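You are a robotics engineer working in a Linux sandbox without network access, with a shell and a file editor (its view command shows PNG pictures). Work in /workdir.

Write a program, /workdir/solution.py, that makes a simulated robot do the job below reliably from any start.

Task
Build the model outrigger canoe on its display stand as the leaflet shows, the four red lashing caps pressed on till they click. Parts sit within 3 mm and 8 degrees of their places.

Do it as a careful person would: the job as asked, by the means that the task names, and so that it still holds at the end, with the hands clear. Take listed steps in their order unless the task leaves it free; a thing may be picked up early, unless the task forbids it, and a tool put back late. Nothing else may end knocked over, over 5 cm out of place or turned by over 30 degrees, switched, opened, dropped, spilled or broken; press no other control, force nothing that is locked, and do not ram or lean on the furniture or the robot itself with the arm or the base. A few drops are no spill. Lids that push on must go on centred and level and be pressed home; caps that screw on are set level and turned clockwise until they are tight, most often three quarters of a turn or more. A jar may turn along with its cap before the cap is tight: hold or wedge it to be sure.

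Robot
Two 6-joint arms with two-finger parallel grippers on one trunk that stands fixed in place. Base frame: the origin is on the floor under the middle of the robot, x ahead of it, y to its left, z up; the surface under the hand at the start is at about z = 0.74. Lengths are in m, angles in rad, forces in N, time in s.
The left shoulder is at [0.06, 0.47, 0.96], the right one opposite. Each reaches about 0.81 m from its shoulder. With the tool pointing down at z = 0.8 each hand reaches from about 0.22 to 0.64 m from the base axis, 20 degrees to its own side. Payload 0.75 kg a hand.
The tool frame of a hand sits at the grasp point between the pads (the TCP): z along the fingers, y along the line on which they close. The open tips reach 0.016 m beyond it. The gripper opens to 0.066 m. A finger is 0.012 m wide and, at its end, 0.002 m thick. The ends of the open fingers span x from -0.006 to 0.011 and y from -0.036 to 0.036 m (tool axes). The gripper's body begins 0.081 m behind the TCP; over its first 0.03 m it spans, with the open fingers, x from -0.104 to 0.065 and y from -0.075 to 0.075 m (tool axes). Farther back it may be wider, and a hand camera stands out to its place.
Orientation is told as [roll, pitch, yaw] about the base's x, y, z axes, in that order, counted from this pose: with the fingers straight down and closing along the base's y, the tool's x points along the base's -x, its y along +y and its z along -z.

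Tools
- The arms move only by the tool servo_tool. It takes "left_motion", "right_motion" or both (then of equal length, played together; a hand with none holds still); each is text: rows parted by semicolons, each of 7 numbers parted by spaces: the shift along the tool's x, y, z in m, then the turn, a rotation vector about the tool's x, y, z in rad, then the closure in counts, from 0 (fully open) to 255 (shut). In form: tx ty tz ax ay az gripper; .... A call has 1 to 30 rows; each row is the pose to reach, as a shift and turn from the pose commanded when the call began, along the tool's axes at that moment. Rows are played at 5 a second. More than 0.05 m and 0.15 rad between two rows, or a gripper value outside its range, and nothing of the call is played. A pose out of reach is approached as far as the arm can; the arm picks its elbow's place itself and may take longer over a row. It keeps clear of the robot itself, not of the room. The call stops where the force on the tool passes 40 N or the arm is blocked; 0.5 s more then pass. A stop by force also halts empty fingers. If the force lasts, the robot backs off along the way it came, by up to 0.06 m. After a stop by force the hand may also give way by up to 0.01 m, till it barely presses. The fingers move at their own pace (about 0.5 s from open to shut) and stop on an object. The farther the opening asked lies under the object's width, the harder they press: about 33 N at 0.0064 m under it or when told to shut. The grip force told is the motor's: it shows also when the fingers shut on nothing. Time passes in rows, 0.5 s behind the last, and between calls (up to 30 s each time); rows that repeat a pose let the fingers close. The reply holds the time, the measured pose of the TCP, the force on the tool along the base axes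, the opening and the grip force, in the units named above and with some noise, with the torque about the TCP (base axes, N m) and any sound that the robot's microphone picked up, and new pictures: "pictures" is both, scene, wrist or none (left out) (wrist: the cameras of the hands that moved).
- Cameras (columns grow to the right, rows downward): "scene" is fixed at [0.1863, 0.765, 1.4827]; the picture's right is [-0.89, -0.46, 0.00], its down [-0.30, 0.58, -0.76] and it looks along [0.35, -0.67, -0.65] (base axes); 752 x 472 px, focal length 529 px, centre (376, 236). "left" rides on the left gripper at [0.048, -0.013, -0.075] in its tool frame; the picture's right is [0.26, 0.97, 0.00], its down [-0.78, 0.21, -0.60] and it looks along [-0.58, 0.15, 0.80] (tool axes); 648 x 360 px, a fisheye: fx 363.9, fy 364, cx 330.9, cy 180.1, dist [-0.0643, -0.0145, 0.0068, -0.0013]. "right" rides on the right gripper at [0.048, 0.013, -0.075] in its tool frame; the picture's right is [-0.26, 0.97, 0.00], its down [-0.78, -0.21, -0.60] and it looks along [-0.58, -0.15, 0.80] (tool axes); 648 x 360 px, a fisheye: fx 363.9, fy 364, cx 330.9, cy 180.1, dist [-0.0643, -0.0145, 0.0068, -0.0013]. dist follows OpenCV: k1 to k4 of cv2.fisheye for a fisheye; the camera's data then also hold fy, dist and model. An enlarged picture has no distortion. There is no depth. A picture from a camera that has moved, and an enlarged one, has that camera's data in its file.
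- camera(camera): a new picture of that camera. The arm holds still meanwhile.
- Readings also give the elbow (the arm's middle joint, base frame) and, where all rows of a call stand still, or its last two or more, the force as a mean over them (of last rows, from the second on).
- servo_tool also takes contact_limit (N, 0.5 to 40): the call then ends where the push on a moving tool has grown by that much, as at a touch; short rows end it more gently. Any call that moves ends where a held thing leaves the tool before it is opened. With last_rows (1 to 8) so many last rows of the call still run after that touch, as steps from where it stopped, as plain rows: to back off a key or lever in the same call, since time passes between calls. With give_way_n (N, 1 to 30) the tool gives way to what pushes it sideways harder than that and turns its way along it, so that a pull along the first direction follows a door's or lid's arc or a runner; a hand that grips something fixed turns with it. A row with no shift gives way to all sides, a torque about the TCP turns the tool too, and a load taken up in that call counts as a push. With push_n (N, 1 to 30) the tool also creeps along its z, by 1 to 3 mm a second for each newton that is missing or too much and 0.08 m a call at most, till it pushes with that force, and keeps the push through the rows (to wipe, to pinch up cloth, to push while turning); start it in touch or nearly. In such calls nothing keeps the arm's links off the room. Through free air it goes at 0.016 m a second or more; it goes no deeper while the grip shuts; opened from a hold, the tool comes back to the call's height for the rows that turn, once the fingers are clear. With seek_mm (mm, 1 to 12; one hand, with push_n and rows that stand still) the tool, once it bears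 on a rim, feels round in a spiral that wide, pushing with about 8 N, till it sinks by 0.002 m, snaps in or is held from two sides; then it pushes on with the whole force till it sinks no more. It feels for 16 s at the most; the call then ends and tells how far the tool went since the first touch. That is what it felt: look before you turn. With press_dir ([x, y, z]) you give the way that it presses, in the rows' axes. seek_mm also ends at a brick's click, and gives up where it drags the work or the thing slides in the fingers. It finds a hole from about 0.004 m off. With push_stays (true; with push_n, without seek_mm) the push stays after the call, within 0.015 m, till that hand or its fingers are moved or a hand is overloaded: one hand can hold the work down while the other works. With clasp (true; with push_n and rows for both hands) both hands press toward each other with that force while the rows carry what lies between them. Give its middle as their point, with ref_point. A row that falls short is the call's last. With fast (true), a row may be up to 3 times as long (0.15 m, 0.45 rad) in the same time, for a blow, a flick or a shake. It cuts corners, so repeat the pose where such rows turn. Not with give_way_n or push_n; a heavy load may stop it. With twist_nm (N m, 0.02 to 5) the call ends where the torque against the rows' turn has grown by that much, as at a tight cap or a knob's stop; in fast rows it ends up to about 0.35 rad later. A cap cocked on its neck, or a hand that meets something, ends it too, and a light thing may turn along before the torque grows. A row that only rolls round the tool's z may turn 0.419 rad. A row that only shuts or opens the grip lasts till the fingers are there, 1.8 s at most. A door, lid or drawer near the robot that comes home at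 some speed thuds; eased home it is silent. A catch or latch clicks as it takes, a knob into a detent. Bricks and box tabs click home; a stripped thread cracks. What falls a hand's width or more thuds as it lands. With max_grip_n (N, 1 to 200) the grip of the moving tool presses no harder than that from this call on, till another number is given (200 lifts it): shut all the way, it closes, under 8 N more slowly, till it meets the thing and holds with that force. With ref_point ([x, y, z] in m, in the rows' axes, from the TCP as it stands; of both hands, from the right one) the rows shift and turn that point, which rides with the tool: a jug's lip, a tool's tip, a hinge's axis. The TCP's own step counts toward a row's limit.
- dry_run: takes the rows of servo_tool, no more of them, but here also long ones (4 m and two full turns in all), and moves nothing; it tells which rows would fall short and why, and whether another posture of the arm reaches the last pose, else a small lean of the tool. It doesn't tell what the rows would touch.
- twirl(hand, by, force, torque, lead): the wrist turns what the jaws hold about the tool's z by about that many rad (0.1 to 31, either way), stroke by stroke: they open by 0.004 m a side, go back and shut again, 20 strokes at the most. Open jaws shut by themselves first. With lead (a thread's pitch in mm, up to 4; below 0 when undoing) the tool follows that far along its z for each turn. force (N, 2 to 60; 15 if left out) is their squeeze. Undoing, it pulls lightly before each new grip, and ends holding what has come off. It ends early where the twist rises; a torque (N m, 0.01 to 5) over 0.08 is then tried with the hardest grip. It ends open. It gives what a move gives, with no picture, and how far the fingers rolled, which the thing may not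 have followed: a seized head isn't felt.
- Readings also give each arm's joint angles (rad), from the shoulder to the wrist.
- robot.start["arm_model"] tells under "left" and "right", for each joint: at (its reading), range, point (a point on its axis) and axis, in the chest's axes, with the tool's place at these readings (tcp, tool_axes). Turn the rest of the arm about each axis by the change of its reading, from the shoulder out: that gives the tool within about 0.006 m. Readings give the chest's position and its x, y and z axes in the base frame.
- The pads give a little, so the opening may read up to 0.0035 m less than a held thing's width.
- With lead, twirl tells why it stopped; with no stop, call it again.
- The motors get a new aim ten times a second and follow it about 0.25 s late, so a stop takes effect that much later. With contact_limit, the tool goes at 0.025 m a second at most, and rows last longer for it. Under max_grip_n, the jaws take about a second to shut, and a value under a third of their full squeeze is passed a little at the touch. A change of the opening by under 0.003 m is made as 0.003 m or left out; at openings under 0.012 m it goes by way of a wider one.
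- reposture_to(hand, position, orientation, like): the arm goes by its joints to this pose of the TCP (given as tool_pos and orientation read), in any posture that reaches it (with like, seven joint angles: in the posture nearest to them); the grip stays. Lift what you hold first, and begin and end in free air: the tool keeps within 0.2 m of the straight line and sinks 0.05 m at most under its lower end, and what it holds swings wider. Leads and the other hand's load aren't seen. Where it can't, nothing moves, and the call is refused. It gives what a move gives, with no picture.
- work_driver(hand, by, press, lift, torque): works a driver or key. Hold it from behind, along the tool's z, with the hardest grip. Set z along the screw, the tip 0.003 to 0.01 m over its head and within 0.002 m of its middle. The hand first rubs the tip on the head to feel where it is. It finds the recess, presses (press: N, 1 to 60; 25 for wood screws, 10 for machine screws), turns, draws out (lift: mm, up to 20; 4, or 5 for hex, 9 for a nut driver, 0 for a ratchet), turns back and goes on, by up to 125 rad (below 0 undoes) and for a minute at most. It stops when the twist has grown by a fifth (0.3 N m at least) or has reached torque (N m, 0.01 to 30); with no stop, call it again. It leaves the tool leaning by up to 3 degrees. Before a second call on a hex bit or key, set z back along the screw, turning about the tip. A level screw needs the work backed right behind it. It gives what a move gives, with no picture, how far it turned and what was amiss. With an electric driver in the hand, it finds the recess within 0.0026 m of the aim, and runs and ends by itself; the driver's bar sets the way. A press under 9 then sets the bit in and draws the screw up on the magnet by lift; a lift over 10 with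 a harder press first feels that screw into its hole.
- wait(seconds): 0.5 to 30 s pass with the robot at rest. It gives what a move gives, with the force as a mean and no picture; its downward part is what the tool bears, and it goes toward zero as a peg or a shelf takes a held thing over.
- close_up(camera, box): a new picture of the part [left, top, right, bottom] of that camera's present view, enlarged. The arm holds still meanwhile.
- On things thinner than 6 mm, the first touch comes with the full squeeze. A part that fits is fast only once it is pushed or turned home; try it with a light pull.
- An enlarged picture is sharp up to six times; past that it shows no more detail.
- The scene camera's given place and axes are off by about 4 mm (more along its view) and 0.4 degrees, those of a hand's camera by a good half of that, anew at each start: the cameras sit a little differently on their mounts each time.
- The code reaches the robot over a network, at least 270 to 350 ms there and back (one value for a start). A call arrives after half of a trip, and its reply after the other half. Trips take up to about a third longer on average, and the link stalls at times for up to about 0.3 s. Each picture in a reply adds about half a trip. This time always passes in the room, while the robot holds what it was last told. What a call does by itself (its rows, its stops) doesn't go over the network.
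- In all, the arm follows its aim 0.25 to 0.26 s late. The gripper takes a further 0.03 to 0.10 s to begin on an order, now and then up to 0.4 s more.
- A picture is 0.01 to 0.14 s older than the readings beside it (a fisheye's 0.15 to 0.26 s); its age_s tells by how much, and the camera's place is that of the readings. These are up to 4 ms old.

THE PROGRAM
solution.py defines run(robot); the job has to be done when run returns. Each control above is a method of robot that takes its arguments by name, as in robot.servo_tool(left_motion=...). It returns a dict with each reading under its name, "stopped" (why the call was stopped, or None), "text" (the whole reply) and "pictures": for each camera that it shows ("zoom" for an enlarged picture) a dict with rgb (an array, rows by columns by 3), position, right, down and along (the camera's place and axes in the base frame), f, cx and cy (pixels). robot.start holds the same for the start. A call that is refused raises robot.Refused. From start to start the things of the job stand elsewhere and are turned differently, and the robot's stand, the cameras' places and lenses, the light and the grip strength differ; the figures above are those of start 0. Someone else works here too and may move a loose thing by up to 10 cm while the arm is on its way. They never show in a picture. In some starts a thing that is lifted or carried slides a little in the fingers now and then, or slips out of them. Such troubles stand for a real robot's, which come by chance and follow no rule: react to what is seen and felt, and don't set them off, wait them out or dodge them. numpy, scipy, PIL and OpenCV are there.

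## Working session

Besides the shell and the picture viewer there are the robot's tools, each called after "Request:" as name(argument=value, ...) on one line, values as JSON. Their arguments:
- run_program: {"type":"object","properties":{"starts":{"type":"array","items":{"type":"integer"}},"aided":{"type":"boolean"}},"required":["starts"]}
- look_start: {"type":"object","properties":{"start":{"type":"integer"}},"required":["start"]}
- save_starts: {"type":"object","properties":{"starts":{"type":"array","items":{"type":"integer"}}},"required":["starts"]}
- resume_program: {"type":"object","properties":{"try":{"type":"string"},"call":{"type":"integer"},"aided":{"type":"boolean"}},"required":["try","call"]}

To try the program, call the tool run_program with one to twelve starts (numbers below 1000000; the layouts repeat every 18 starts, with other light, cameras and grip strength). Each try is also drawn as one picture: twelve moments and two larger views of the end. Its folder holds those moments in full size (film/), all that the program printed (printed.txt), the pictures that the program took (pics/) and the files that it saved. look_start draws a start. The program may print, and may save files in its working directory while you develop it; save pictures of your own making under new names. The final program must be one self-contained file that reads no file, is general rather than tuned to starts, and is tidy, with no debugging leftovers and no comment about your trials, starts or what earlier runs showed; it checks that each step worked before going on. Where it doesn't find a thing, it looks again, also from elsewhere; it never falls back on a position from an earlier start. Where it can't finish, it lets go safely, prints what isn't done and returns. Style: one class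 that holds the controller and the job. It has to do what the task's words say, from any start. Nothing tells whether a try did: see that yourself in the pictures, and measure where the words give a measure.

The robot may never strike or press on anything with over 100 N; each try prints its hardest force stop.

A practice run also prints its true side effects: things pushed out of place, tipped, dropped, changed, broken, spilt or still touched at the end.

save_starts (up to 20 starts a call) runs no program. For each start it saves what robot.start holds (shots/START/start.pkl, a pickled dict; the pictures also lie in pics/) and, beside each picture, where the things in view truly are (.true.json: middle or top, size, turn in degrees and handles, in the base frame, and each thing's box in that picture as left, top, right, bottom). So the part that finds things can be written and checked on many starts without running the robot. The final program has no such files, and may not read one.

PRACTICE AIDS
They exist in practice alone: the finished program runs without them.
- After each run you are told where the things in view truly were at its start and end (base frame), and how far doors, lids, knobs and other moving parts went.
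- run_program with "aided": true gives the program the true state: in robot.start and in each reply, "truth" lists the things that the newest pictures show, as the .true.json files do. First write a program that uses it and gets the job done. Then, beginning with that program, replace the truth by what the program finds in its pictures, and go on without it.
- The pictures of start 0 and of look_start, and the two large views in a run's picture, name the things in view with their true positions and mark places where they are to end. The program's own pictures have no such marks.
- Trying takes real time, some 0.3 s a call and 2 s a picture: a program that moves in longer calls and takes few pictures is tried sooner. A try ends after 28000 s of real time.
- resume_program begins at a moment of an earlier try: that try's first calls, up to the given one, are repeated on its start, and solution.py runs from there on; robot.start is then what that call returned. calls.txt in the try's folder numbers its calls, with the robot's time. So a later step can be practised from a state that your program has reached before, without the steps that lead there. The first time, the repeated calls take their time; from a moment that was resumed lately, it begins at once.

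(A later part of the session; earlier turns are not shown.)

View /workdir/v/a.png

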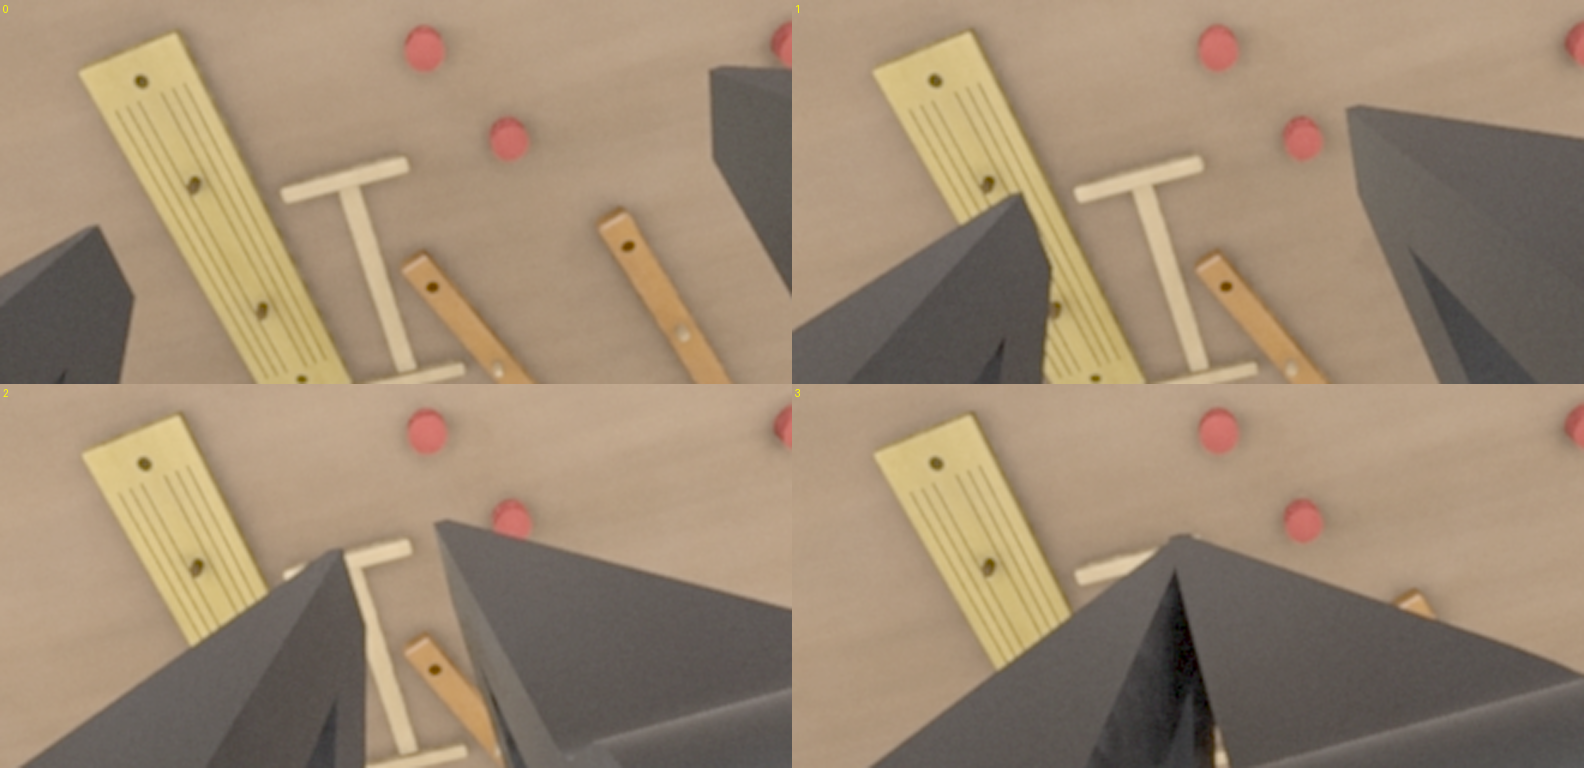

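```bash
cd /workdir; ls; wc -l dev/*.py; cat dev/base.py
```

```text
dev
pics
runs
shots
solution.py
start0
v
   84 dev/base.py
  103 dev/bundle.py
    4 dev/logsheet.py
   34 dev/models.py
   12 dev/sheet.py
   14 dev/t1.py
   29 dev/t2.py
    8 dev/t3.py
   11 dev/t4.py
   17 dev/t5.py
   14 dev/t6.py
   22 dev/t7.py
   27 dev/t8.py
   23 dev/tools.py
  145 dev/vis.py
  547 total
import numpy as np, pickle, os
from scipy.spatial.transform import Rotation as Rot
DOWN=np.diag([-1.,1,-1])
def T_(R=np.eye(3),p=(0,0,0)):
    T=np.eye(4); T[:3,:3]=R; T[:3,3]=p; return T
def inv(T): return T_(T[:3,:3].T,-T[:3,:3].T@T[:3,3])
def rv(v): return Rot.from_rotvec(v).as_matrix()
def lg(R): return Rot.from_matrix(R).as_rotvec()
def rz(a): return rv([0,0,a])
def rpy(o): return Rot.from_euler('xyz',o).as_matrix()@DOWN
def to_rpy(R): return Rot.from_matrix(R@DOWN.T).as_euler('xyz')
def camT(p): 
    R=np.array([p['right'],p['down'],p['along']]).T
    u,s,vt=np.linalg.svd(R); return T_(u@vt,p['position'])
class Rig:
    def __init__(s,robot):
        s.r=robot; s.last=robot.start; s.log=[]
        s.cmd={h:T_(DOWN,robot.start[h+'_tool_pos']) for h in('left','right')}
        s.grip={'left':0,'right':0}
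        s.mount={}
        for h in s.cmd:
            if h in robot.start.get('pictures',{}): s.mount[h]=inv(s.read(h))@camT(robot.start['pictures'][h])
    def read(s,h): return T_(rpy(s.last[h+'_orientation']),s.last[h+'_tool_pos'])
    def rows(s,h,poses,grip=None,**kw):
        if grip is not None: s.grip[h]=grip
        I=inv(s.cmd[h]); out=[]
        for T in poses:
            D=I@T; out.append(' '.join('%.6f'%x for x in (*D[:3,3],*lg(D[:3,:3])))+' %d'%s.grip[h])
        s.last=s.r.servo_tool(**{h+'_motion':'; '.join(out)},**kw); s.cmd[h]=poses[-1]
        if s.last['stopped']: print('STOP',s.last['stopped']); s.cmd[h]=s.read(h)
        return s.last
    def line(s,A,B,step=0.04,astep=0.13):
        w=lg(A[:3,:3].T@B[:3,:3]); d=B[:3,3]-A[:3,3]
        n=int(max(1,np.ceil(np.linalg.norm(d)/step),np.ceil(np.linalg.norm(w)/astep)))
        return [T_(A[:3,:3]@rv(w*i/n),A[:3,3]+d*i/n) for i in range(1,n+1)]
    def move(s,h,*Ts,grip=None,step=0.04,hold=1,**kw):
        P=[];A=s.cmd[h]
        for T in Ts: P+=s.line(A,T,step); A=T
        P+=[A]*hold
        for i in range(0,len(P),30): s.rows(h,P[i:i+30],grip,**kw)
        return s.last
    def via(s,h,T,z=0.98,**kw):
        A=s.cmd[h].copy(); A[2,3]=max(A[2,3],z); B=T.copy(); B[2,3]=max(B[2,3],z)
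        return s.move(h,A,B,T,**kw)
    def shot(s,cam,box=None,tag=''):
        r=s.r.camera(camera=cam) if box is None else s.r.close_up(camera=cam,box=[int(round(b)) for b in box])
        p=r['pictures'][cam if box is None else 'zoom']
        s.log.append(dict(tag=tag,cam=cam,pic=p,read={k:v for k,v in s.last.items() if k not in('pictures','text')},cmd={k:v.copy() for k,v in s.cmd.items()},truth=r.get('truth')))
        return p
    def save(s): pickle.dump(s.log,open('log.pkl','wb'))
def fish(p,X):
    T=camT(p); c=(np.atleast_2d(X)-T[:3,3])@T[:3,:3]
    r=np.hypot(c[:,0],c[:,1]); th=np.arctan2(r,c[:,2]); k=p['dist']
    td=th*(1+k[0]*th**2+k[1]*th**4+k[2]*th**6+k[3]*th**8)
    return np.c_[p['cx']+p['f']*td*c[:,0]/r,p['cy']+p['fy']*td*c[:,1]/r]
# ---- kinematics
L1=np.hypot(0.06,0.3); A1=np.arctan2(0.06,0.3); L2=0.3; L3=0.2
SIDE={'left':-1,'right':1}
RANGE=np.array([[-3.054,3.054],[-1.815,1.2217],[0.035,3.1067],[-3.054,3.054],[-1.8326,2.199],[-3.054,3.054]])
def ry(a): return rv([0,a,0])
def shoulder(h): return np.array([0.06,-0.47*SIDE[h],0.96])
def fk(h,q,full=False):
    s=SIDE[h]; R=rz(s*q[0]); p=shoulder(h); ax=[np.array([0,0,s*1.])]; pt=[p]
    ax.append(R[:,1]); pt.append(p)
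    R=R@ry(q[1]); p=p+R@[0.06,0,0.3]; ax.append(R[:,1]); pt.append(p)
    R=R@ry(q[2]); p=p+R[:,2]*L2; ax.append(s*R[:,2]); pt.append(p)
    R=R@rz(s*q[3]); ax.append(R[:,1]); pt.append(p)
    R=R@ry(q[4]); ax.append(s*R[:,2]); pt.append(p)
    R=R@rz(s*q[5]); p=p+R[:,2]*L3
    if full:
        J=np.array([np.r_[np.cross(a,p-o),a] for a,o in zip(ax,pt)]).T
        return T_(R,p),J,pt
    return T_(R,p)
def ik(h,T,reach=0.598):
    s=SIDE[h]; w=T[:3,3]-T[:3,2]*L3-shoulder(h); d=np.linalg.norm(w)
    if d>reach or d<0.1: return None
    az=np.arctan2(w[1],w[0]); tv=np.arctan2(np.hypot(w[0],w[1]),w[2])
    a=np.arccos((L1**2+d*d-L2**2)/(2*L1*d)); b=np.arccos((L2**2+d*d-L1**2)/(2*L2*d))
    q2=tv-a-A1; q3=tv+b-q2
    R=(rz(az)@ry(q2+q3)).T@T[:3,:3]
    q5=np.arccos(np.clip(R[2,2],-1,1)); q4=np.arctan2(R[1,2],R[0,2]); q6=np.arctan2(R[2,1],-R[2,0])
    q=np.array([s*az,q2,q3,s*q4,q5,s*q6])
    return q if np.all(q>RANGE[:,0]+0.03) and np.all(q<RANGE[:,1]-0.03) else None
def q6(r,h): return np.delete(np.array(r[h+'_joint angles']),2)
```

```bash
cd /workdir; cat dev/vis.py; cat dev/models.py; cat dev/params.json
```

```text
import numpy as np, cv2
from types import SimpleNamespace as NS
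from scipy.spatial import ConvexHull
from base import T_,inv,rv,lg,rz,camT
MM=1e-3; PLANES=26; BINS=12
def unit(v): return v/np.maximum(np.linalg.norm(v,axis=-1,keepdims=True),1e-12)
# ---------------------------------------------------------------- shapes (given in mm)
def loft(rings,convex=True,tone=None):
    V=np.array(rings,float)*MM; W=np.roll(V,-1,1)
    side=np.cross(W[1:]-V[:-1],V[1:]-W[:-1]); caps=np.cross(V,W).sum(1)
    N=unit(np.concatenate([np.broadcast_to(-caps[0],V[:1].shape),side,np.broadcast_to(caps[-1],V[:1].shape)]))
    if (caps[0]+caps[-1])@(V[-1].mean(0)-V[0].mean(0))<0: N=-N
    round_=np.stack([V,W,N[:-1],N[1:]],2).reshape(-1,4,3)
    along=np.stack([V[:-1],V[1:],N[1:-1],np.roll(N[1:-1],1,1)],2).reshape(-1,4,3)
    lumps=[V.reshape(-1,3)] if convex else [V[i:i+2].reshape(-1,3) for i in range(len(V)-1)]
    return NS(edges=np.concatenate([round_,along]),lumps=lumps,tone=tone)
def rect(x0,x1,y0,y1,z): return [(x0,y0,z),(x1,y0,z),(x1,y1,z),(x0,y1,z)]
def circle(x,y,z,r,n=24):
    a=np.arange(n)*2*np.pi/n; return np.c_[x+r*np.cos(a),y+r*np.sin(a),np.full(n,z)]
def box(x0,x1,y0,y1,z0,z1,tone=None): return loft([rect(x0,x1,y0,y1,z0),rect(x0,x1,y0,y1,z1)],tone=tone)
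def lathe(x,y,profile,tone=None): return loft([circle(x,y,z,r) for r,z in profile],convex=len(profile)<3,tone=tone)
def slab(outline,y0,y1,tone=None): return loft([[(x,y,z) for x,z in outline] for y in(y0,y1)],tone=tone)
def mark(points,normal=(0,0,1),closed=True):
    P=np.array(points,float)*MM; Q=np.roll(P,-1,0); n=np.broadcast_to(np.array(normal,float),P.shape)
    E=np.stack([P,Q,n,0*n],1)
    return NS(edges=E if closed else E[:-1],lumps=[],tone=None)
FAST=[False]
def shape(*pieces,cuts=()):
    s=NS(edges=np.concatenate([p.edges for p in pieces]),cuts=np.array(cuts,float).reshape(-1,3,2)*MM)
    if FAST[0]: return s
    s.sharp=(s.edges[:,2]*s.edges[:,3]).sum(1)<0.8
    lumps=[(l,p.tone) for p in pieces for l in p.lumps]
    s.planes=np.tile([0,0,0,-1.],(len(lumps),PLANES,1)); s.tones=[t for _,t in lumps]; s.lumps=[l for l,_ in lumps]
    for i,(l,_) in enumerate(lumps):
        H=ConvexHull(l); area=np.linalg.norm(np.cross(*(l[H.simplices[:,k]]-l[H.simplices[:,0]] for k in(1,2))),axis=1)
        _,first,group=np.unique(H.equations[:,:3].round(2)+0.,axis=0,return_index=True,return_inverse=True)
        eq=H.equations[first[np.argsort(-np.bincount(group.ravel(),area))[:PLANES]]]; s.planes[i,:len(eq)]=eq
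    s.centres=np.array([(l.min(0)+l.max(0))/2 for l,_ in lumps])
    s.radii=np.array([np.linalg.norm(l-c,axis=1).max() for (l,_),c in zip(lumps,s.centres)])
    s.points=np.concatenate(s.lumps); s.centre=(s.points.min(0)+s.points.max(0))/2; s.radius=np.linalg.norm(s.points-s.centre,axis=1).max()
    return s
def app(T,P): return P@T[:3,:3].T+T[:3,3]
def hidden(s,T,P,grow=-0.0002):
    """Which camera-frame points P the shape s at T (camera frame) hides."""
    I=inv(T); eye=I[:3,3]; D=app(I,P)-eye; L=np.linalg.norm(D,axis=1); D=D/L[:,None]
    C=s.centres-eye; t=D@C.T; r=s.radii+max(grow,0)
    i,k=np.nonzero(((C*C).sum(1)-t*t<r*r)&(t-r<L[:,None])&(t+r>0))
    out=np.zeros(len(P),bool)
    if len(i):
        pl=s.planes[k]; a=np.einsum('npk,nk->np',pl[...,:3],D[i]); b=pl[...,:3]@eye+pl[...,3]-grow
        with np.errstate(divide='ignore',invalid='ignore'): x=-b/a
        lo=np.where(a<0,x,0).max(1); hi=np.where(a>0,x,np.inf).min(1)
        out[i[(lo<np.minimum(hi,L[i]-0.0003))&~((a==0)&(b>0)).any(1)]]=True
    return out
def project(view,P):
    z=np.maximum(P[...,2:],1e-3); return P[...,:2]/z*view.f+view.c
def outline(view,s,T,others=(),count=300,gap=4.0):
    """Points on the edges of shape s (at T, camera frame) that the view should show."""
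    E=s.edges; eye=inv(T)[:3,3]; to=unit(eye-(E[:,0]+E[:,1])/2)
    f1=(E[:,2]*to).sum(1); f2=(E[:,3]*to).sum(1)
    idx=np.nonzero(((f1>0)!=(f2>0))&(E[:,3].any(1)|(f1>0.15))|((f1>0.05)&(f2>0.05)&s.sharp))[0]
    A,B=app(T,E[idx,0]),app(T,E[idx,1])
    L=np.linalg.norm(np.cross(B-A,unit(A+B)),axis=1)*view.f/np.maximum((A[:,2]+B[:,2])/2,0.04)
    cum=np.r_[0,np.cumsum(L)]; at=np.arange(gap/2,cum[-1],gap); k=np.searchsorted(cum,at)-1
    e=idx[k]; t=(at-cum[k])/L[k]; X=E[e,0]+t[:,None]*(E[e,1]-E[e,0]); P=app(T,X); u=project(view,P)
    ok=(P[:,2]>0.03)&(u>4).all(1)&(u<view.size-5).all(1)
    for c in s.cuts: ok&=~((X>c[:,0])&(X<c[:,1])).all(1)
    keep=np.nonzero(ok)[0]; keep=keep[::max(1,len(keep)//(2*count))]
    for o,To,*g in((s,T),*others):
        if len(keep): keep=keep[~hidden(o,To,P[keep],*g)]
    if len(keep)>count: keep=keep[np.linspace(0,len(keep)-1,count).astype(int)]
    e,t,X,P,u=e[keep],t[keep],X[keep],P[keep],u[keep]
    d=unit(project(view,P+1e-4*unit(E[e,1]-E[e,0])@T[:3,:3].T)-u)
    return NS(e=e,t=t,X=X,P=P,u=u,n=np.c_[-d[:,1],d[:,0]])
def motion(view,P):
    """Pixel motion of camera-frame points per twist (shift, turn) of the camera frame they ride in."""
    x,y,z=P.T; o=np.zeros_like(z); g=view.f/z
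    D=np.stack([np.c_[g,o,-g*x/z],np.c_[o,g,-g*y/z]],1)
    return np.concatenate([D,np.cross(P[:,None],D)],2)
def twist(d): return T_(rv(d[3:]),d[:3])
def untwist(T): return np.r_[T[:3,3],lg(T[:3,:3])]
def adjoint(T):
    R=T[:3,:3]; A=np.zeros((6,6)); A[:3,:3]=A[3:,3:]=R; A[:3,3:]=np.cross(T[:3,3],R.T).T; return A
# ---------------------------------------------------------------- pictures
MIX=np.array([[.35,.45,.2],[1.5,-1.5,0],[.55,.55,-1.1]],np.float32)
def make_view(p):
    rgb=np.asarray(p['rgb']); v=NS(rgb=rgb,f=p['f'],c=np.array([p['cx'],p['cy']])-0.5,size=np.array(rgb.shape[1::-1]),T=camT(p))
    F=np.log(cv2.GaussianBlur(rgb.astype(np.float32),(0,0),0.8)+14)@MIX.T
    F[...,1:]=cv2.GaussianBlur(F[...,1:],(0,0),0.8); v.F=F; v.near=None
    return v
def nearness(v):
    """Per edge direction, each pixel's distance to the nearest edge of that direction."""
    if v.near is None:
        F=cv2.GaussianBlur(v.F,(0,0),0.9); gx,gy=(cv2.Sobel(F,cv2.CV_32F,*o,scale=1/8) for o in((1,0),(0,1)))
        a,b,c=(gx*gx).sum(2),(gx*gy).sum(2),(gy*gy).sum(2); ang=0.5*np.arctan2(2*b,a-c); m=np.sqrt((a+c+np.hypot(a-c,2*b))/2)
        th=max(0.013,3.2*np.median(m[::4,::4])); k=8000
        e=cv2.Canny(*(np.clip(m*f(ang)*k,-32000,32000).astype(np.int16) for f in(np.cos,np.sin)),th*k,1.7*th*k,L2gradient=True)>0
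        b=ang*BINS/np.pi; v.edge=e
        v.near=np.stack([np.minimum(cv2.distanceTransform((~(e&(np.abs((b-i+BINS/2)%BINS-BINS/2)<1.1))).astype(np.uint8),cv2.DIST_L2,3),250) for i in range(BINS)])
    return v.near
def closeness(v,u,n,tol):
    b=np.round(np.arctan2(n[...,1],n[...,0])*BINS/np.pi).astype(int)%BINS; x=np.round(u).astype(int)
    ok=(x>=0).all(-1)&(x<v.size).all(-1); x=np.clip(x,0,v.size-1)
    return np.where(ok,np.maximum(0,1-(nearness(v)[b,x[...,1],x[...,0]]/tol)**2),0.15)
def hunt(v,u,n,J,S,budget=6000,beam=24,keep=3):
    """Coarse-to-fine search for the change d ~ N(0, S) that lays the points u + J d on edges."""
    if len(u)>160: k=np.linspace(0,len(u)-1,160).astype(int); u,n,J=u[k],n[k],J[k]
    w,U=np.linalg.eigh(S); B=U*np.sqrt(np.maximum(w,0)); Jn=np.einsum('ni,nij->nj',n,J)@B
    w,U=np.linalg.eigh(Jn.T@Jn/len(u)); top=np.argsort(-w)[:8]; B=B@U[:,top]; px=np.sqrt(np.maximum(w[top],1e-9)); JB=(J@B).astype(np.float32)
    tol=2.0
    while np.prod(2*np.floor(3*px/tol+0.3)+1)>budget: tol*=1.1
    Z=np.stack(np.meshgrid(*[np.arange(-m,m+1)*tol/p for p in px for m in[np.floor(3*p/tol+0.3)]]),-1).reshape(-1,len(px))
    Z=Z[(Z*Z).sum(1)<14]; rng=np.random.default_rng(0)
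    while True:
        sc=closeness(v,u+(JB@Z.T.astype(np.float32)).transpose(2,0,1),n,1.5*tol+1).mean(1)-0.004*(Z*Z).sum(1)
        order=np.argsort(-sc)[:400]; best=[]
        for i in order:
            if not best or np.linalg.norm((Z[best]-Z[i])*px,axis=1).min()>0.8*tol:
                best.append(i)
                if len(best)==beam: break
        if tol<1.6: break
        Z=Z[best]; Z=np.concatenate([Z,(Z[:,None]+rng.normal(size=(len(Z),60,len(px)))*np.minimum(0.45*tol/px,0.6)).reshape(-1,len(px))]); tol*=0.65
    out=[]
    for i in best:
        if not out or np.linalg.norm((Z[out]-Z[i])*px,axis=1).min()>4: out.append(i)
    return [(sc[i],B@Z[i]) for i in out[:keep]]
def crossings(v,u,n,reach):
    """Offsets along n and strengths of the edges that cross each point's normal."""
    s=np.arange(-reach-2,reach+3,dtype=np.float32); t=np.c_[n[:,1],-n[:,0]]
    def line(a):
        q=(u+a*t)[:,None]+s[:,None]*n[:,None]
        return cv2.remap(v.F,q.astype(np.float32),None,cv2.INTER_LINEAR,borderMode=cv2.BORDER_REPLICATE)
    L=[line(a) for a in(-3,-1.5,0,1.5,3)]; F=sum(L)/5
    g=np.linalg.norm(F[:,2:]-F[:,:-2],axis=2)/2; side=np.linalg.norm(L[3]-L[1],axis=2)[:,2:-2]/3
    a,b,c=g[:,:-2],g[:,1:-1],g[:,2:]; peak=(b>=a)&(b>c)
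    off=s[2:-2]+np.where(peak,0.5*(a-c)/np.minimum(a-2*b+c,-1e-9),0)
    return off,np.where(peak,np.clip((b-0.008)/0.05,0,1)*np.clip(1.6-2*side/(b+1e-6),0,1),0)
def match(off,strength,shift,sigma):
    p=strength*np.exp(-0.5*((off-shift[:,None])/sigma)**2); k=p.argmax(1); i=np.arange(len(k))
    return off[i,k],p[i,k]/(p.sum(1)+0.15)
def draw(v,pts,scale=1):
    im=np.ascontiguousarray(cv2.resize(v.rgb,None,fx=scale,fy=scale))
    for u,col in pts:
        for p in (u+0.5)*scale-0.5: cv2.circle(im,tuple(int(round(x*8)) for x in p),6,col,-1,cv2.LINE_AA,3)
    return im
from vis import *
import json,os
P=dict(
 st_h=12,st_hx=60,st_hy=55,st_fx=50,st_fy=-61,st_sx=128,st_sy=-5,st_sr=9,st_sh=28,st_hole=4,st_t=4,
 st_hw=29,st_hi=21,st_ht=24.5,st_hb=22,st_hz=36,st_fw=17,st_fi=10,st_ft=12.5,st_fb=22,st_fz=36,
 hu_z=40,hu_px=85,hu_m1=-130,hu_m2=130,hu_mw=4.5,hu_mw2=4.5,hu_e1=-180,hu_e2=180,hu_ex=7,hu_ey=4,hu_cx=66,hu_cy=13,hu_n=45,hu_nw=7.5,hu_nz=34,hu_pr=3,
 hu_w0=23.5,hu_w1=23,hu_w2=21.5,hu_w3=18,hu_w4=13,hu_w5=6,
 fl_z=18,fl_pz=40,fl_pr=6,fl_px=85,fl_w=7,fl_qr=3,
 bo_h=10,bo_hy=60,bo_hr=3.6,bo_pr=2.7,bo_w=7.5,bo_l=75,
 se_z=11,se_y=11.5,se_w=7,se_l=26,se_bw=7,se_h=23,
 pl_h=10,pl_hx=85,pl_hr=3.4,pl_p1=-35,pl_p2=35,pl_pr=2.7,pl_l=98,pl_w=23,
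 ca_r=7.5,ca_h=13,
 fi_a0=-3.6,fi_b0=5.9,fi_t0=2.2,fi_a1=-22,fi_b1=24,fi_i1=6,fi_t1=22,fi_i0=1.2,fi_z=22.3)
if os.path.exists('/workdir/dev/params.json'): P.update(json.load(open('/workdir/dev/params.json')))
def stand(g):
    parts=[box(-150,150,-87.5,87.5,0,g.st_h)]
    for s in(-1,1):
        for x,y,w,i,t,b,z in((g.st_hx,g.st_hy,g.st_hw,g.st_hi,g.st_ht,g.st_hb,g.st_hz),(g.st_fx,g.st_fy,g.st_fw,g.st_fi,g.st_ft,g.st_fb,g.st_fz)):
            x0,x1=s*x-g.st_t,s*x+g.st_t
            parts.append(box(x0,x1,y-w,y+w,g.st_h,b))
            for k in(-1,1): parts.append(loft([rect(x0,x1,y+k*i,y+k*w,b),rect(x0,x1,y+k*t,y+k*w,z)]))
        parts+=[lathe(s*g.st_sx,g.st_sy,[(g.st_sr,g.st_h),(g.st_sr,g.st_sh)]),mark(circle(s*g.st_sx,g.st_sy,g.st_sh,g.st_hole))]
    return shape(*parts)
def peg(x,y,r,z0,z1): return lathe(x,y,[(r,z0),(r,z1-1.5),(r-1,z1)])
def boom(g):
    return shape(box(-g.bo_w,g.bo_w,-g.bo_l,g.bo_l,0,g.bo_h),peg(0,0,g.bo_pr,g.bo_h,19),*[mark(circle(0,s*g.bo_hy,g.bo_h,g.bo_hr)) for s in(-1,1)])
def seat(g): return shape(box(-g.se_w,g.se_w,-g.se_l,g.se_l,g.se_z,g.se_h),box(-g.se_bw,g.se_bw,-g.se_y,g.se_y,0,g.se_z))
def platform(g):
    return shape(box(-g.pl_l,g.pl_l,-g.pl_w,g.pl_w,0,g.pl_h),*[peg(x,0,g.pl_pr,g.pl_h,19) for x in(g.pl_p1,g.pl_p2)],*[mark(circle(s*g.pl_hx,0,g.pl_h,g.pl_hr)) for s in(-1,1)])
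def cap(g): return shape(lathe(0,0,[(g.ca_r,0),(g.ca_r,g.ca_h)]))
def finger(g,s):
    return shape(loft([rect(g.fi_a0,g.fi_b0,s*g.fi_i0,s*g.fi_t0,g.fi_z),rect(g.fi_a1,g.fi_b1,s*g.fi_i1,s*g.fi_t1,-40),rect(-31,33,s*6,s*29,-62)],convex=False),cuts=[(-99,99,-99,99,-99,-12)])
def finger_p(g): return finger(g,1)
def finger_m(g): return finger(g,-1)
{"st_h": 12.27, "st_hx": 60.12, "st_hy": 55.13, "st_fx": 50.16, "st_fy": -61.66, "st_sx": 128.43, "st_sy": -5.27, "st_sr": 9.56, "st_sh": 29.48, "st_hole": 4.12, "st_t": 3.81, "st_hw": 28.53, "st_hi": 20.52, "st_ht": 23.73, "st_hb": 25.15, "st_hz": 34.17, "st_fw": 18.69, "st_fi": 10.56, "st_ft": 13.7, "st_fb": 24.67, "st_fz": 33.84, "hu_z": 40.0, "hu_px": 85.0, "hu_m1": -130.0, "hu_m2": 130.0, "hu_mw": 4.5, "hu_mw2": 4.5, "hu_e1": -180.0, "hu_e2": 180.0, "hu_ex": 7.0, "hu_ey": 4.0, "hu_cx": 66.0, "hu_cy": 13.0, "hu_n": 45.0, "hu_nw": 7.5, "hu_nz": 34.0, "hu_pr": 3.0, "hu_w0": 23.5, "hu_w1": 23.0, "hu_w2": 21.5, "hu_w3": 18.0, "hu_w4": 13.0, "hu_w5": 6.0, "fl_z": 18.0, "fl_pz": 40.0, "fl_pr": 6.0, "fl_px": 85.0, "fl_w": 7.0, "fl_qr": 3.0, "bo_h": 10.0, "bo_hy": 60.0, "bo_hr": 3.6, "bo_pr": 2.7, "bo_w": 7.5, "bo_l": 75.0, "se_z": 11.0, "se_y": 11.5, "se_w": 7.0, "se_l": 26.0, "se_bw": 7.0, "se_h": 23.0, "pl_h": 10.0, "pl_hx": 85.0, "pl_hr": 3.4, "pl_p1": -35.0, "pl_p2": 35.0, "pl_pr": 2.7, "pl_l": 98.0, "pl_w": 23.0, "ca_r": 7.5, "ca_h": 13.0, "fi_a0": 0.68, "fi_b0": 7.96, "fi_t0": -1.05, "fi_a1": -52.23, "fi_b1": 18.85, "fi_i1": 26.05, "fi_t1": 26.01, "fi_i0": -1.05, "fi_z": 16.73}
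```

```bash
cd /workdir; cat dev/bundle.py; cat dev/tools.py; cat solution.py; ls runs
```

```text
from tools import *
import models,vis,base
from base import rpy,ik,fk
NAMES={'canoe display stand':'stand','canoe hull':'hull','outrigger float':'float_','outrigger boom':'boom','canoe seat':'seat','bamboo platform':'platform','tiki figure':'tiki','little drum':'drum','carved prow':'prow','tall stern post':'stern','paddle':'paddle','large beige sail':'sail1'}
MOUNT={'left':T_(np.array([[.2555,-.7751,-.5779],[.9668,.2042,.1536],[-.001,-.598,.8015]]),[.0473,-.0126,-.0759]),'right':T_(np.array([[-.2551,-.776,-.5769],[.9669,-.2054,-.1514],[-.001,-.5964,.8027]]),[.0466,.0126,-.0752])}
for M in MOUNT.values(): u,_,vt=np.linalg.svd(M[:3,:3]); M[:3,:3]=u@vt
def truth(s):
    d={}
    for c in('scene','left','right'):
        for t in json.load(open(f'/workdir/shots/{s%18}/pics/000_{c}.true.json'))['things']: d[(t['name'],tuple(t['centre']))]=t
    return list(d.values())
def bodies(s):
    out=[]
    for t in truth(s):
        n=NAMES.get(t['name'])
        if n and hasattr(models,n) and t['tilt']==0 and t['foot_top_z'][0]<0.741: out.append(NS(name=n,T=pose(*t['centre'][:2],t['yaw'])))
    return out
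def dataset():
    pics=[]
    for f in sorted(glob.glob('../runs/006_start6/pics/*zoom.png')): pics.append(NS(run=6,hand='right',v=load(f),w=0.066,tag=f[-12:-9]))
    for run,f in((4,'006_start4'),(2,'007_start2'),(7,'007_start7')):
        for i,l in enumerate(pickle.load(open(f'../runs/{f}/log.pkl','rb'))):
            pics.append(NS(run=run,hand=l['cam'],v=make_view(l['pic']),w=l['read'][l['cam']+'_grip_width'],tag=f"{i} {l['tag']}"))
    for p in pics: p.Tc=p.v.T.copy(); p.ok=False
    return pics
class B:
    def __init__(s):
        s.pics=dataset(); s.bod={r:bodies(r) for r in(6,4,2,7)}; s.mount={(r,h):MOUNT[h].copy() for r in s.bod for h in MOUNT}; s.P=dict(models.P); s.rebuild()
        try:
            st=pickle.load(open('bundle.pkl','rb')); s.mount=st['mount']
            for p,(Tc,ok) in zip(s.pics,st['cams']): p.Tc=Tc; p.ok=ok
            for r in s.bod:
                old=st['bod'][r]
                s.bod[r]=old+[b for b in s.bod[r] if b.name not in {o.name for o in old}]
        except FileNotFoundError: pass
    def save(s):
        pickle.dump(dict(mount=s.mount,cams=[(p.Tc,p.ok) for p in s.pics],bod=s.bod),open('bundle.pkl','wb')); json.dump({k:round(float(x),2) for k,x in s.P.items()},open('params.json','w'))
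    def rebuild(s):
        s.names={b.name for r in s.bod.values() for b in r}|{'finger_p','finger_m'}; g=NS(**s.P); s.sh={n:getattr(models,n)(g) for n in s.names}
    def scene(s,p,fingers=True):
        I=inv(p.Tc); out=[(b.name,s.sh[b.name],I@b.T,b) for b in s.bod[p.run]]
        out=[o for o in out if np.arccos(unit(app(o[2],o[1].centre))[2])<0.9+o[1].radius/np.linalg.norm(app(o[2],o[1].centre))]
        Mi=inv(s.mount[p.run,p.hand])
        return out+[(n,s.sh[n],Mi@T_(p=[0,k*p.w/2,0]),None) for n,k in(('finger_p',1),('finger_m',-1))]
    def pts(s,p,count=300):
        sc=s.scene(p)
        return [(n,T,b,outline(p.v,sh,T,[(x[1],x[2],0.001 if x[3] is None and b is not None else -0.0002) for x in sc if x[2] is not T],count)) for n,sh,T,b in sc]
    def coarse(s,p,S,fingers=False):
        for k in(1,0.1):
            o=[x[3] for x in s.pts(p) if (x[2] is None)==fingers and len(x[3].u)]
            if not o or sum(len(x.u) for x in o)<40: return 0
            u,n,P=(np.concatenate([getattr(x,a) for x in o]) for a in'unP')
            r=hunt(p.v,u,n,motion(p.v,P),S*k,budget=12000)
            if fingers: s.mount[p.run,p.hand]=s.mount[p.run,p.hand]@inv(twist(r[0][1]))
            else: p.Tc=p.Tc@inv(twist(r[0][1]))
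        return r[0][0]
    def step(s,free,reach,sig,its=3):
        keys=[k for k in s.P if any(k.startswith(f) for f in free)]
        vis.FAST[0]=True; base_={n:getattr(models,n)(NS(**s.P)).edges for n in s.names}; dE={n:{} for n in s.names}
        for j,k in enumerate(keys):
            g=NS(**{**s.P,k:s.P[k]+0.05})
            for n in s.names:
                d=(getattr(models,n)(g).edges-base_[n])[:,:2]/0.05
                if np.abs(d).max()>1e-9: dE[n][j]=d
        vis.FAST[0]=False
        N=len(keys); pri=[1/4.**2]*N; col={}
        for r in s.bod:
            for b in s.bod[r]: col[id(b)]=N; N+=6; pri+=list(1/np.array(getattr(b,'sd',[.002,.002,1e-5,1e-4,1e-4,.02]))**2)
        for k in s.mount: col[k]=N; N+=6; pri+=list(1/np.r_[[.002,.002,.004],[.004]*3]**2)
        for p in s.pics: col[id(p)]=N; N+=6; pri+=list(1/np.r_[[.005]*3,[.03]*3]**2)
        r0=np.zeros(N)
        for k in s.mount: r0[col[k]:col[k]+6]=-untwist(inv(s.mount[k])@MOUNT[k[1]])*-1
        blocks=[]
        for p in s.pics:
            for n,T,b,o in s.pts(p):
                if len(o.u)<5 or (b is not None and not p.ok): continue
                Jc=np.einsum('ni,nij->nj',o.n,motion(p.v,o.P)); cols=[]; Js=[]
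                if b is None: c=col[p.run,p.hand]; cols+=range(c,c+6); Js.append(Jc)
                else:
                    c=col[id(p)]; cols+=range(c,c+6); Js.append(Jc); c=col[id(b)]; cols+=range(c,c+6)
                    Js.append(Jc@adjoint(inv(p.Tc)@T_(p=b.T[:3,3])))
                for j,d in dE[n].items():
                    dx=d[o.e,0]*(1-o.t[:,None])+d[o.e,1]*o.t[:,None]; cols.append(j); Js.append(((dx@T[:3,:3].T)*Jc[:,:3]).sum(1)[:,None])
                blocks.append((np.array(cols),np.hstack(Js),*crossings(p.v,o.u,o.n,reach),p,n))
        d=np.zeros(N); pri=np.array(pri)
        for it in range(its):
            H=np.diag(pri); g=-pri*r0*-1*0+pri*0
            for k in s.mount: g[col[k]:col[k]+6]=-pri[col[k]:col[k]+6]*r0[col[k]:col[k]+6]
            s.q={}
            for c,J,off,st,p,n in blocks:
                r,w=match(off,st,J@d[c],sig); s.q.setdefault(n,[]).append(w.mean()); w=w/8; H[np.ix_(c,c)]+=(J.T*w)@J; g[c]+=(J.T*w)@r
            d=np.linalg.solve(H,g)
        sd=np.sqrt(np.diag(np.linalg.inv(H)))
        for j,k in enumerate(keys): s.P[k]+=d[j]
        s.sd={k:sd[j] for j,k in enumerate(keys)}
        for r in s.bod:
            for b in s.bod[r]: x=d[col[id(b)]:][:6]; b.T=T_(rv(x[3:])@b.T[:3,:3],b.T[:3,3]+x[:3])
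        for k in s.mount: s.mount[k]=s.mount[k]@inv(twist(d[col[k]:][:6]))
        for p in s.pics: p.Tc=p.Tc@inv(twist(d[col[id(p)]:][:6]))
        s.rebuild()
    def report(s): print(' '.join(f'{k}={s.P[k]:.2f}'+(f'~{s.sd[k]:.1f}' if s.sd[k]>0.15 else '') for k in s.sd)); print({n:round(float(np.mean(x)),2) for n,x in s.q.items()})
    def show(s,idx,out='../v/a.png',cols=3,size=520):
        sheet([draw(s.pics[i].v,[(x[3].u,(255,255,0) if x[2] else (0,255,0)) for x in s.pts(s.pics[i],500)]) for i in idx],out,cols,size,[f'{i}: {s.pics[i].run} {s.pics[i].tag}' for i in idx])
from vis import *; from sheet import sheet; import json,glob,time,pickle
from PIL import Image
from t2 import load,fitcam
np.set_printoptions(precision=4,suppress=True,linewidth=170)
def rectify(v,Tcp,xr,yr,h,plane='xy',s=5,grid=10):
    a,b=np.meshgrid(np.arange(xr[0],xr[1],1/s),np.arange(yr[1],yr[0],-1/s)); c=np.full_like(a,h)
    X=np.stack({'xy':(a,b,c),'xz':(a,c,b),'yz':(c,a,b)}[plane],-1)*MM
    u=project(v,app(Tcp,X)).astype(np.float32); im=cv2.remap(v.rgb,u,None,cv2.INTER_CUBIC)
    im=(255*(im/255.)**0.7).astype(np.uint8); g=im.copy()
    for x in range(int(np.ceil(xr[0]/grid))*grid,int(xr[1]),grid):
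        px=int(round((x-xr[0])*s)); cv2.line(g,(px,0),(px,g.shape[0]),(255,255,255),1); cv2.putText(im,str(x),(px-8,g.shape[0]-3),0,0.35,(255,255,0)); cv2.putText(g,str(x),(px-8,g.shape[0]-3),0,0.35,(255,255,0))
    for y in range(int(np.ceil(yr[0]/grid))*grid,int(yr[1]),grid):
        py=int(round((yr[1]-y)*s)); cv2.line(g,(0,py),(g.shape[1],py),(255,255,255),1); cv2.putText(im,str(y),(0,py+4),0,0.35,(255,255,0)); cv2.putText(g,str(y),(0,py+4),0,0.35,(255,255,0))
    return cv2.addWeighted(im,0.7,g,0.3,0)
def stack(ims,out):
    w=max(i.shape[1] for i in ims); Image.fromarray(np.vstack([np.pad(i,((0,3),(0,w-i.shape[1]),(0,0))) for i in ims])).save(out)
def side(ims):
    h=max(i.shape[0] for i in ims); return np.hstack([np.pad(i,((0,h-i.shape[0]),(0,3),(0,0))) for i in ims])
def pose(x,y,yaw,z=.74): return T_(rz(np.radians(yaw)),[x,y,z])
def unfish(p,f=330,size=(648,400),c=(324,200)):
    K=np.array([[p['f'],0,p['cx']-0.5],[0,p['fy'],p['cy']-0.5],[0,0,1]]); N=np.array([[f,0,c[0]-0.5],[0,f,c[1]-0.5],[0,0,1.]])
    m=cv2.fisheye.initUndistortRectifyMap(K,np.array(p['dist'],float),np.eye(3),N,size,cv2.CV_32FC1)
    return {**p,'rgb':cv2.remap(p['rgb'],*m,cv2.INTER_CUBIC,borderMode=cv2.BORDER_REPLICATE),'f':f,'cx':c[0],'cy':c[1]}
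import sys; sys.path.insert(0,'/workdir/dev')
from base import *
import json,time
def run(robot):
    print('T0',time.time())
    g=Rig(robot)
    th={}
    for t in robot.start['truth']: th.setdefault(t['name'],[]).append(t)
    def goto(h,T):
        if ik(h,T) is None: print('skip'); return False
        A=g.cmd[h].copy(); A[2,3]=max(A[2,3],0.93); B=T.copy(); B[2,3]=max(B[2,3],0.93)
        if np.linalg.norm(A[:2,3]-B[:2,3])<0.1: A=g.cmd[h]; B=T
        qs=[ik(h,X) for X in g.line(g.cmd[h],A)+g.line(A,B)+g.line(B,T)]
        if any(q is None or q[4]<0.3 for q in qs): print('skip2'); return False
        g.move(h,A,B,T,hold=2)
        if any('out of reach' in k for k in g.last): print(g.last['text']); g.cmd[h]=g.read(h)
        return True
    def view(h,P,d,yaw,pitch,tag,half=110):
        R=rz(yaw)@rv([0,pitch,0])@DOWN
        M=g.mount[h]; ray=np.array([0,-0.2,1.]); ray/=np.linalg.norm(ray)
        pt=M[:3,3]+M[:3,:3]@ray*d
        if goto(h,T_(R,np.array(P)-R@pt)):
            g.shot(h,[331-half,max(0,108-half*0.9),331+half,216-max(0,108-half*0.9)],f'{tag} {yaw:.1f} {pitch}')
    def c(n,i=0): return np.array(th[n][i]['centre'])
    def rp(h,T):
        g.last=robot.reposture_to(hand=h,position=list(T[:3,3]),orientation=list(to_rpy(T[:3,:3]))); g.cmd[h]=T
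    rp('left',T_(DOWN,[0.3,0.35,1.06])); rp('right',T_(DOWN,[0.35,-0.35,1.06]))
    # own fingers
    for gr in(0,60,120,180,220,255):
        g.move('right',g.cmd['right'],grip=gr,hold=4); print(gr,g.last['right_grip_width'])
        g.shot('right',[100,20,560,340],f'fingers {gr}')
    g.move('right',g.cmd['right'],grip=0,hold=2)
    for n,i,d in[('canoe seat',0,0.16),('bamboo platform',0,0.24),('outrigger boom',1,0.2)]:
        y0=np.radians(th[n][i]['yaw']); y0=(y0+np.pi/4)%(np.pi/2)-np.pi/4
        for yaw,pitch in[(y0,0.3),(y0,-0.5),(y0+1.57,-0.3),(y0+1.57,0.5)]:
            view('right',c(n,i),d,yaw,pitch,n,140 if 'seat' not in n else 100)
    # the right gripper seen by the left camera and the scene camera
    goto('right',T_(DOWN,[0.36,-0.1,1.0]))
    for yaw in(0,1.57,-1.57):
      for gr in (0,255):
        goto('right',T_(rz(yaw)@DOWN,[0.36,-0.1,1.0])); g.move('right',g.cmd['right'],grip=gr,hold=4)
        R=rz(-1.57)@rv([0,-0.95,0])@DOWN
        goto('left',T_(R,[0.36,0.13,1.0]))
        g.shot('left',[180,20,480,300],f'gripper {yaw} {gr}')
    g.move('right',T_(DOWN,[0.3,-0.35,1.05]),grip=0)
    S=c('large beige sail')
    goto('left',T_(DOWN,[0.26,0.3,1.0]))
    for P,d,yaw,pitch in [(S+[0,-0.05,-0.03],0.3,0,-0.9),(S+[0,-0.05,-0.03],0.32,0.5,-0.9),(S+[0,-0.05,-0.03],0.32,-0.5,-0.9),(S+[0,-0.12,-0.05],0.25,0.9,-0.5)]:
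        view('left',P,d,yaw,pitch,'sail',175)
    g.save()
    print('T1',time.time())
002_start1
003_start15
004_start0
005_start2
006_start4
006_start6
007_start2
007_start7
```

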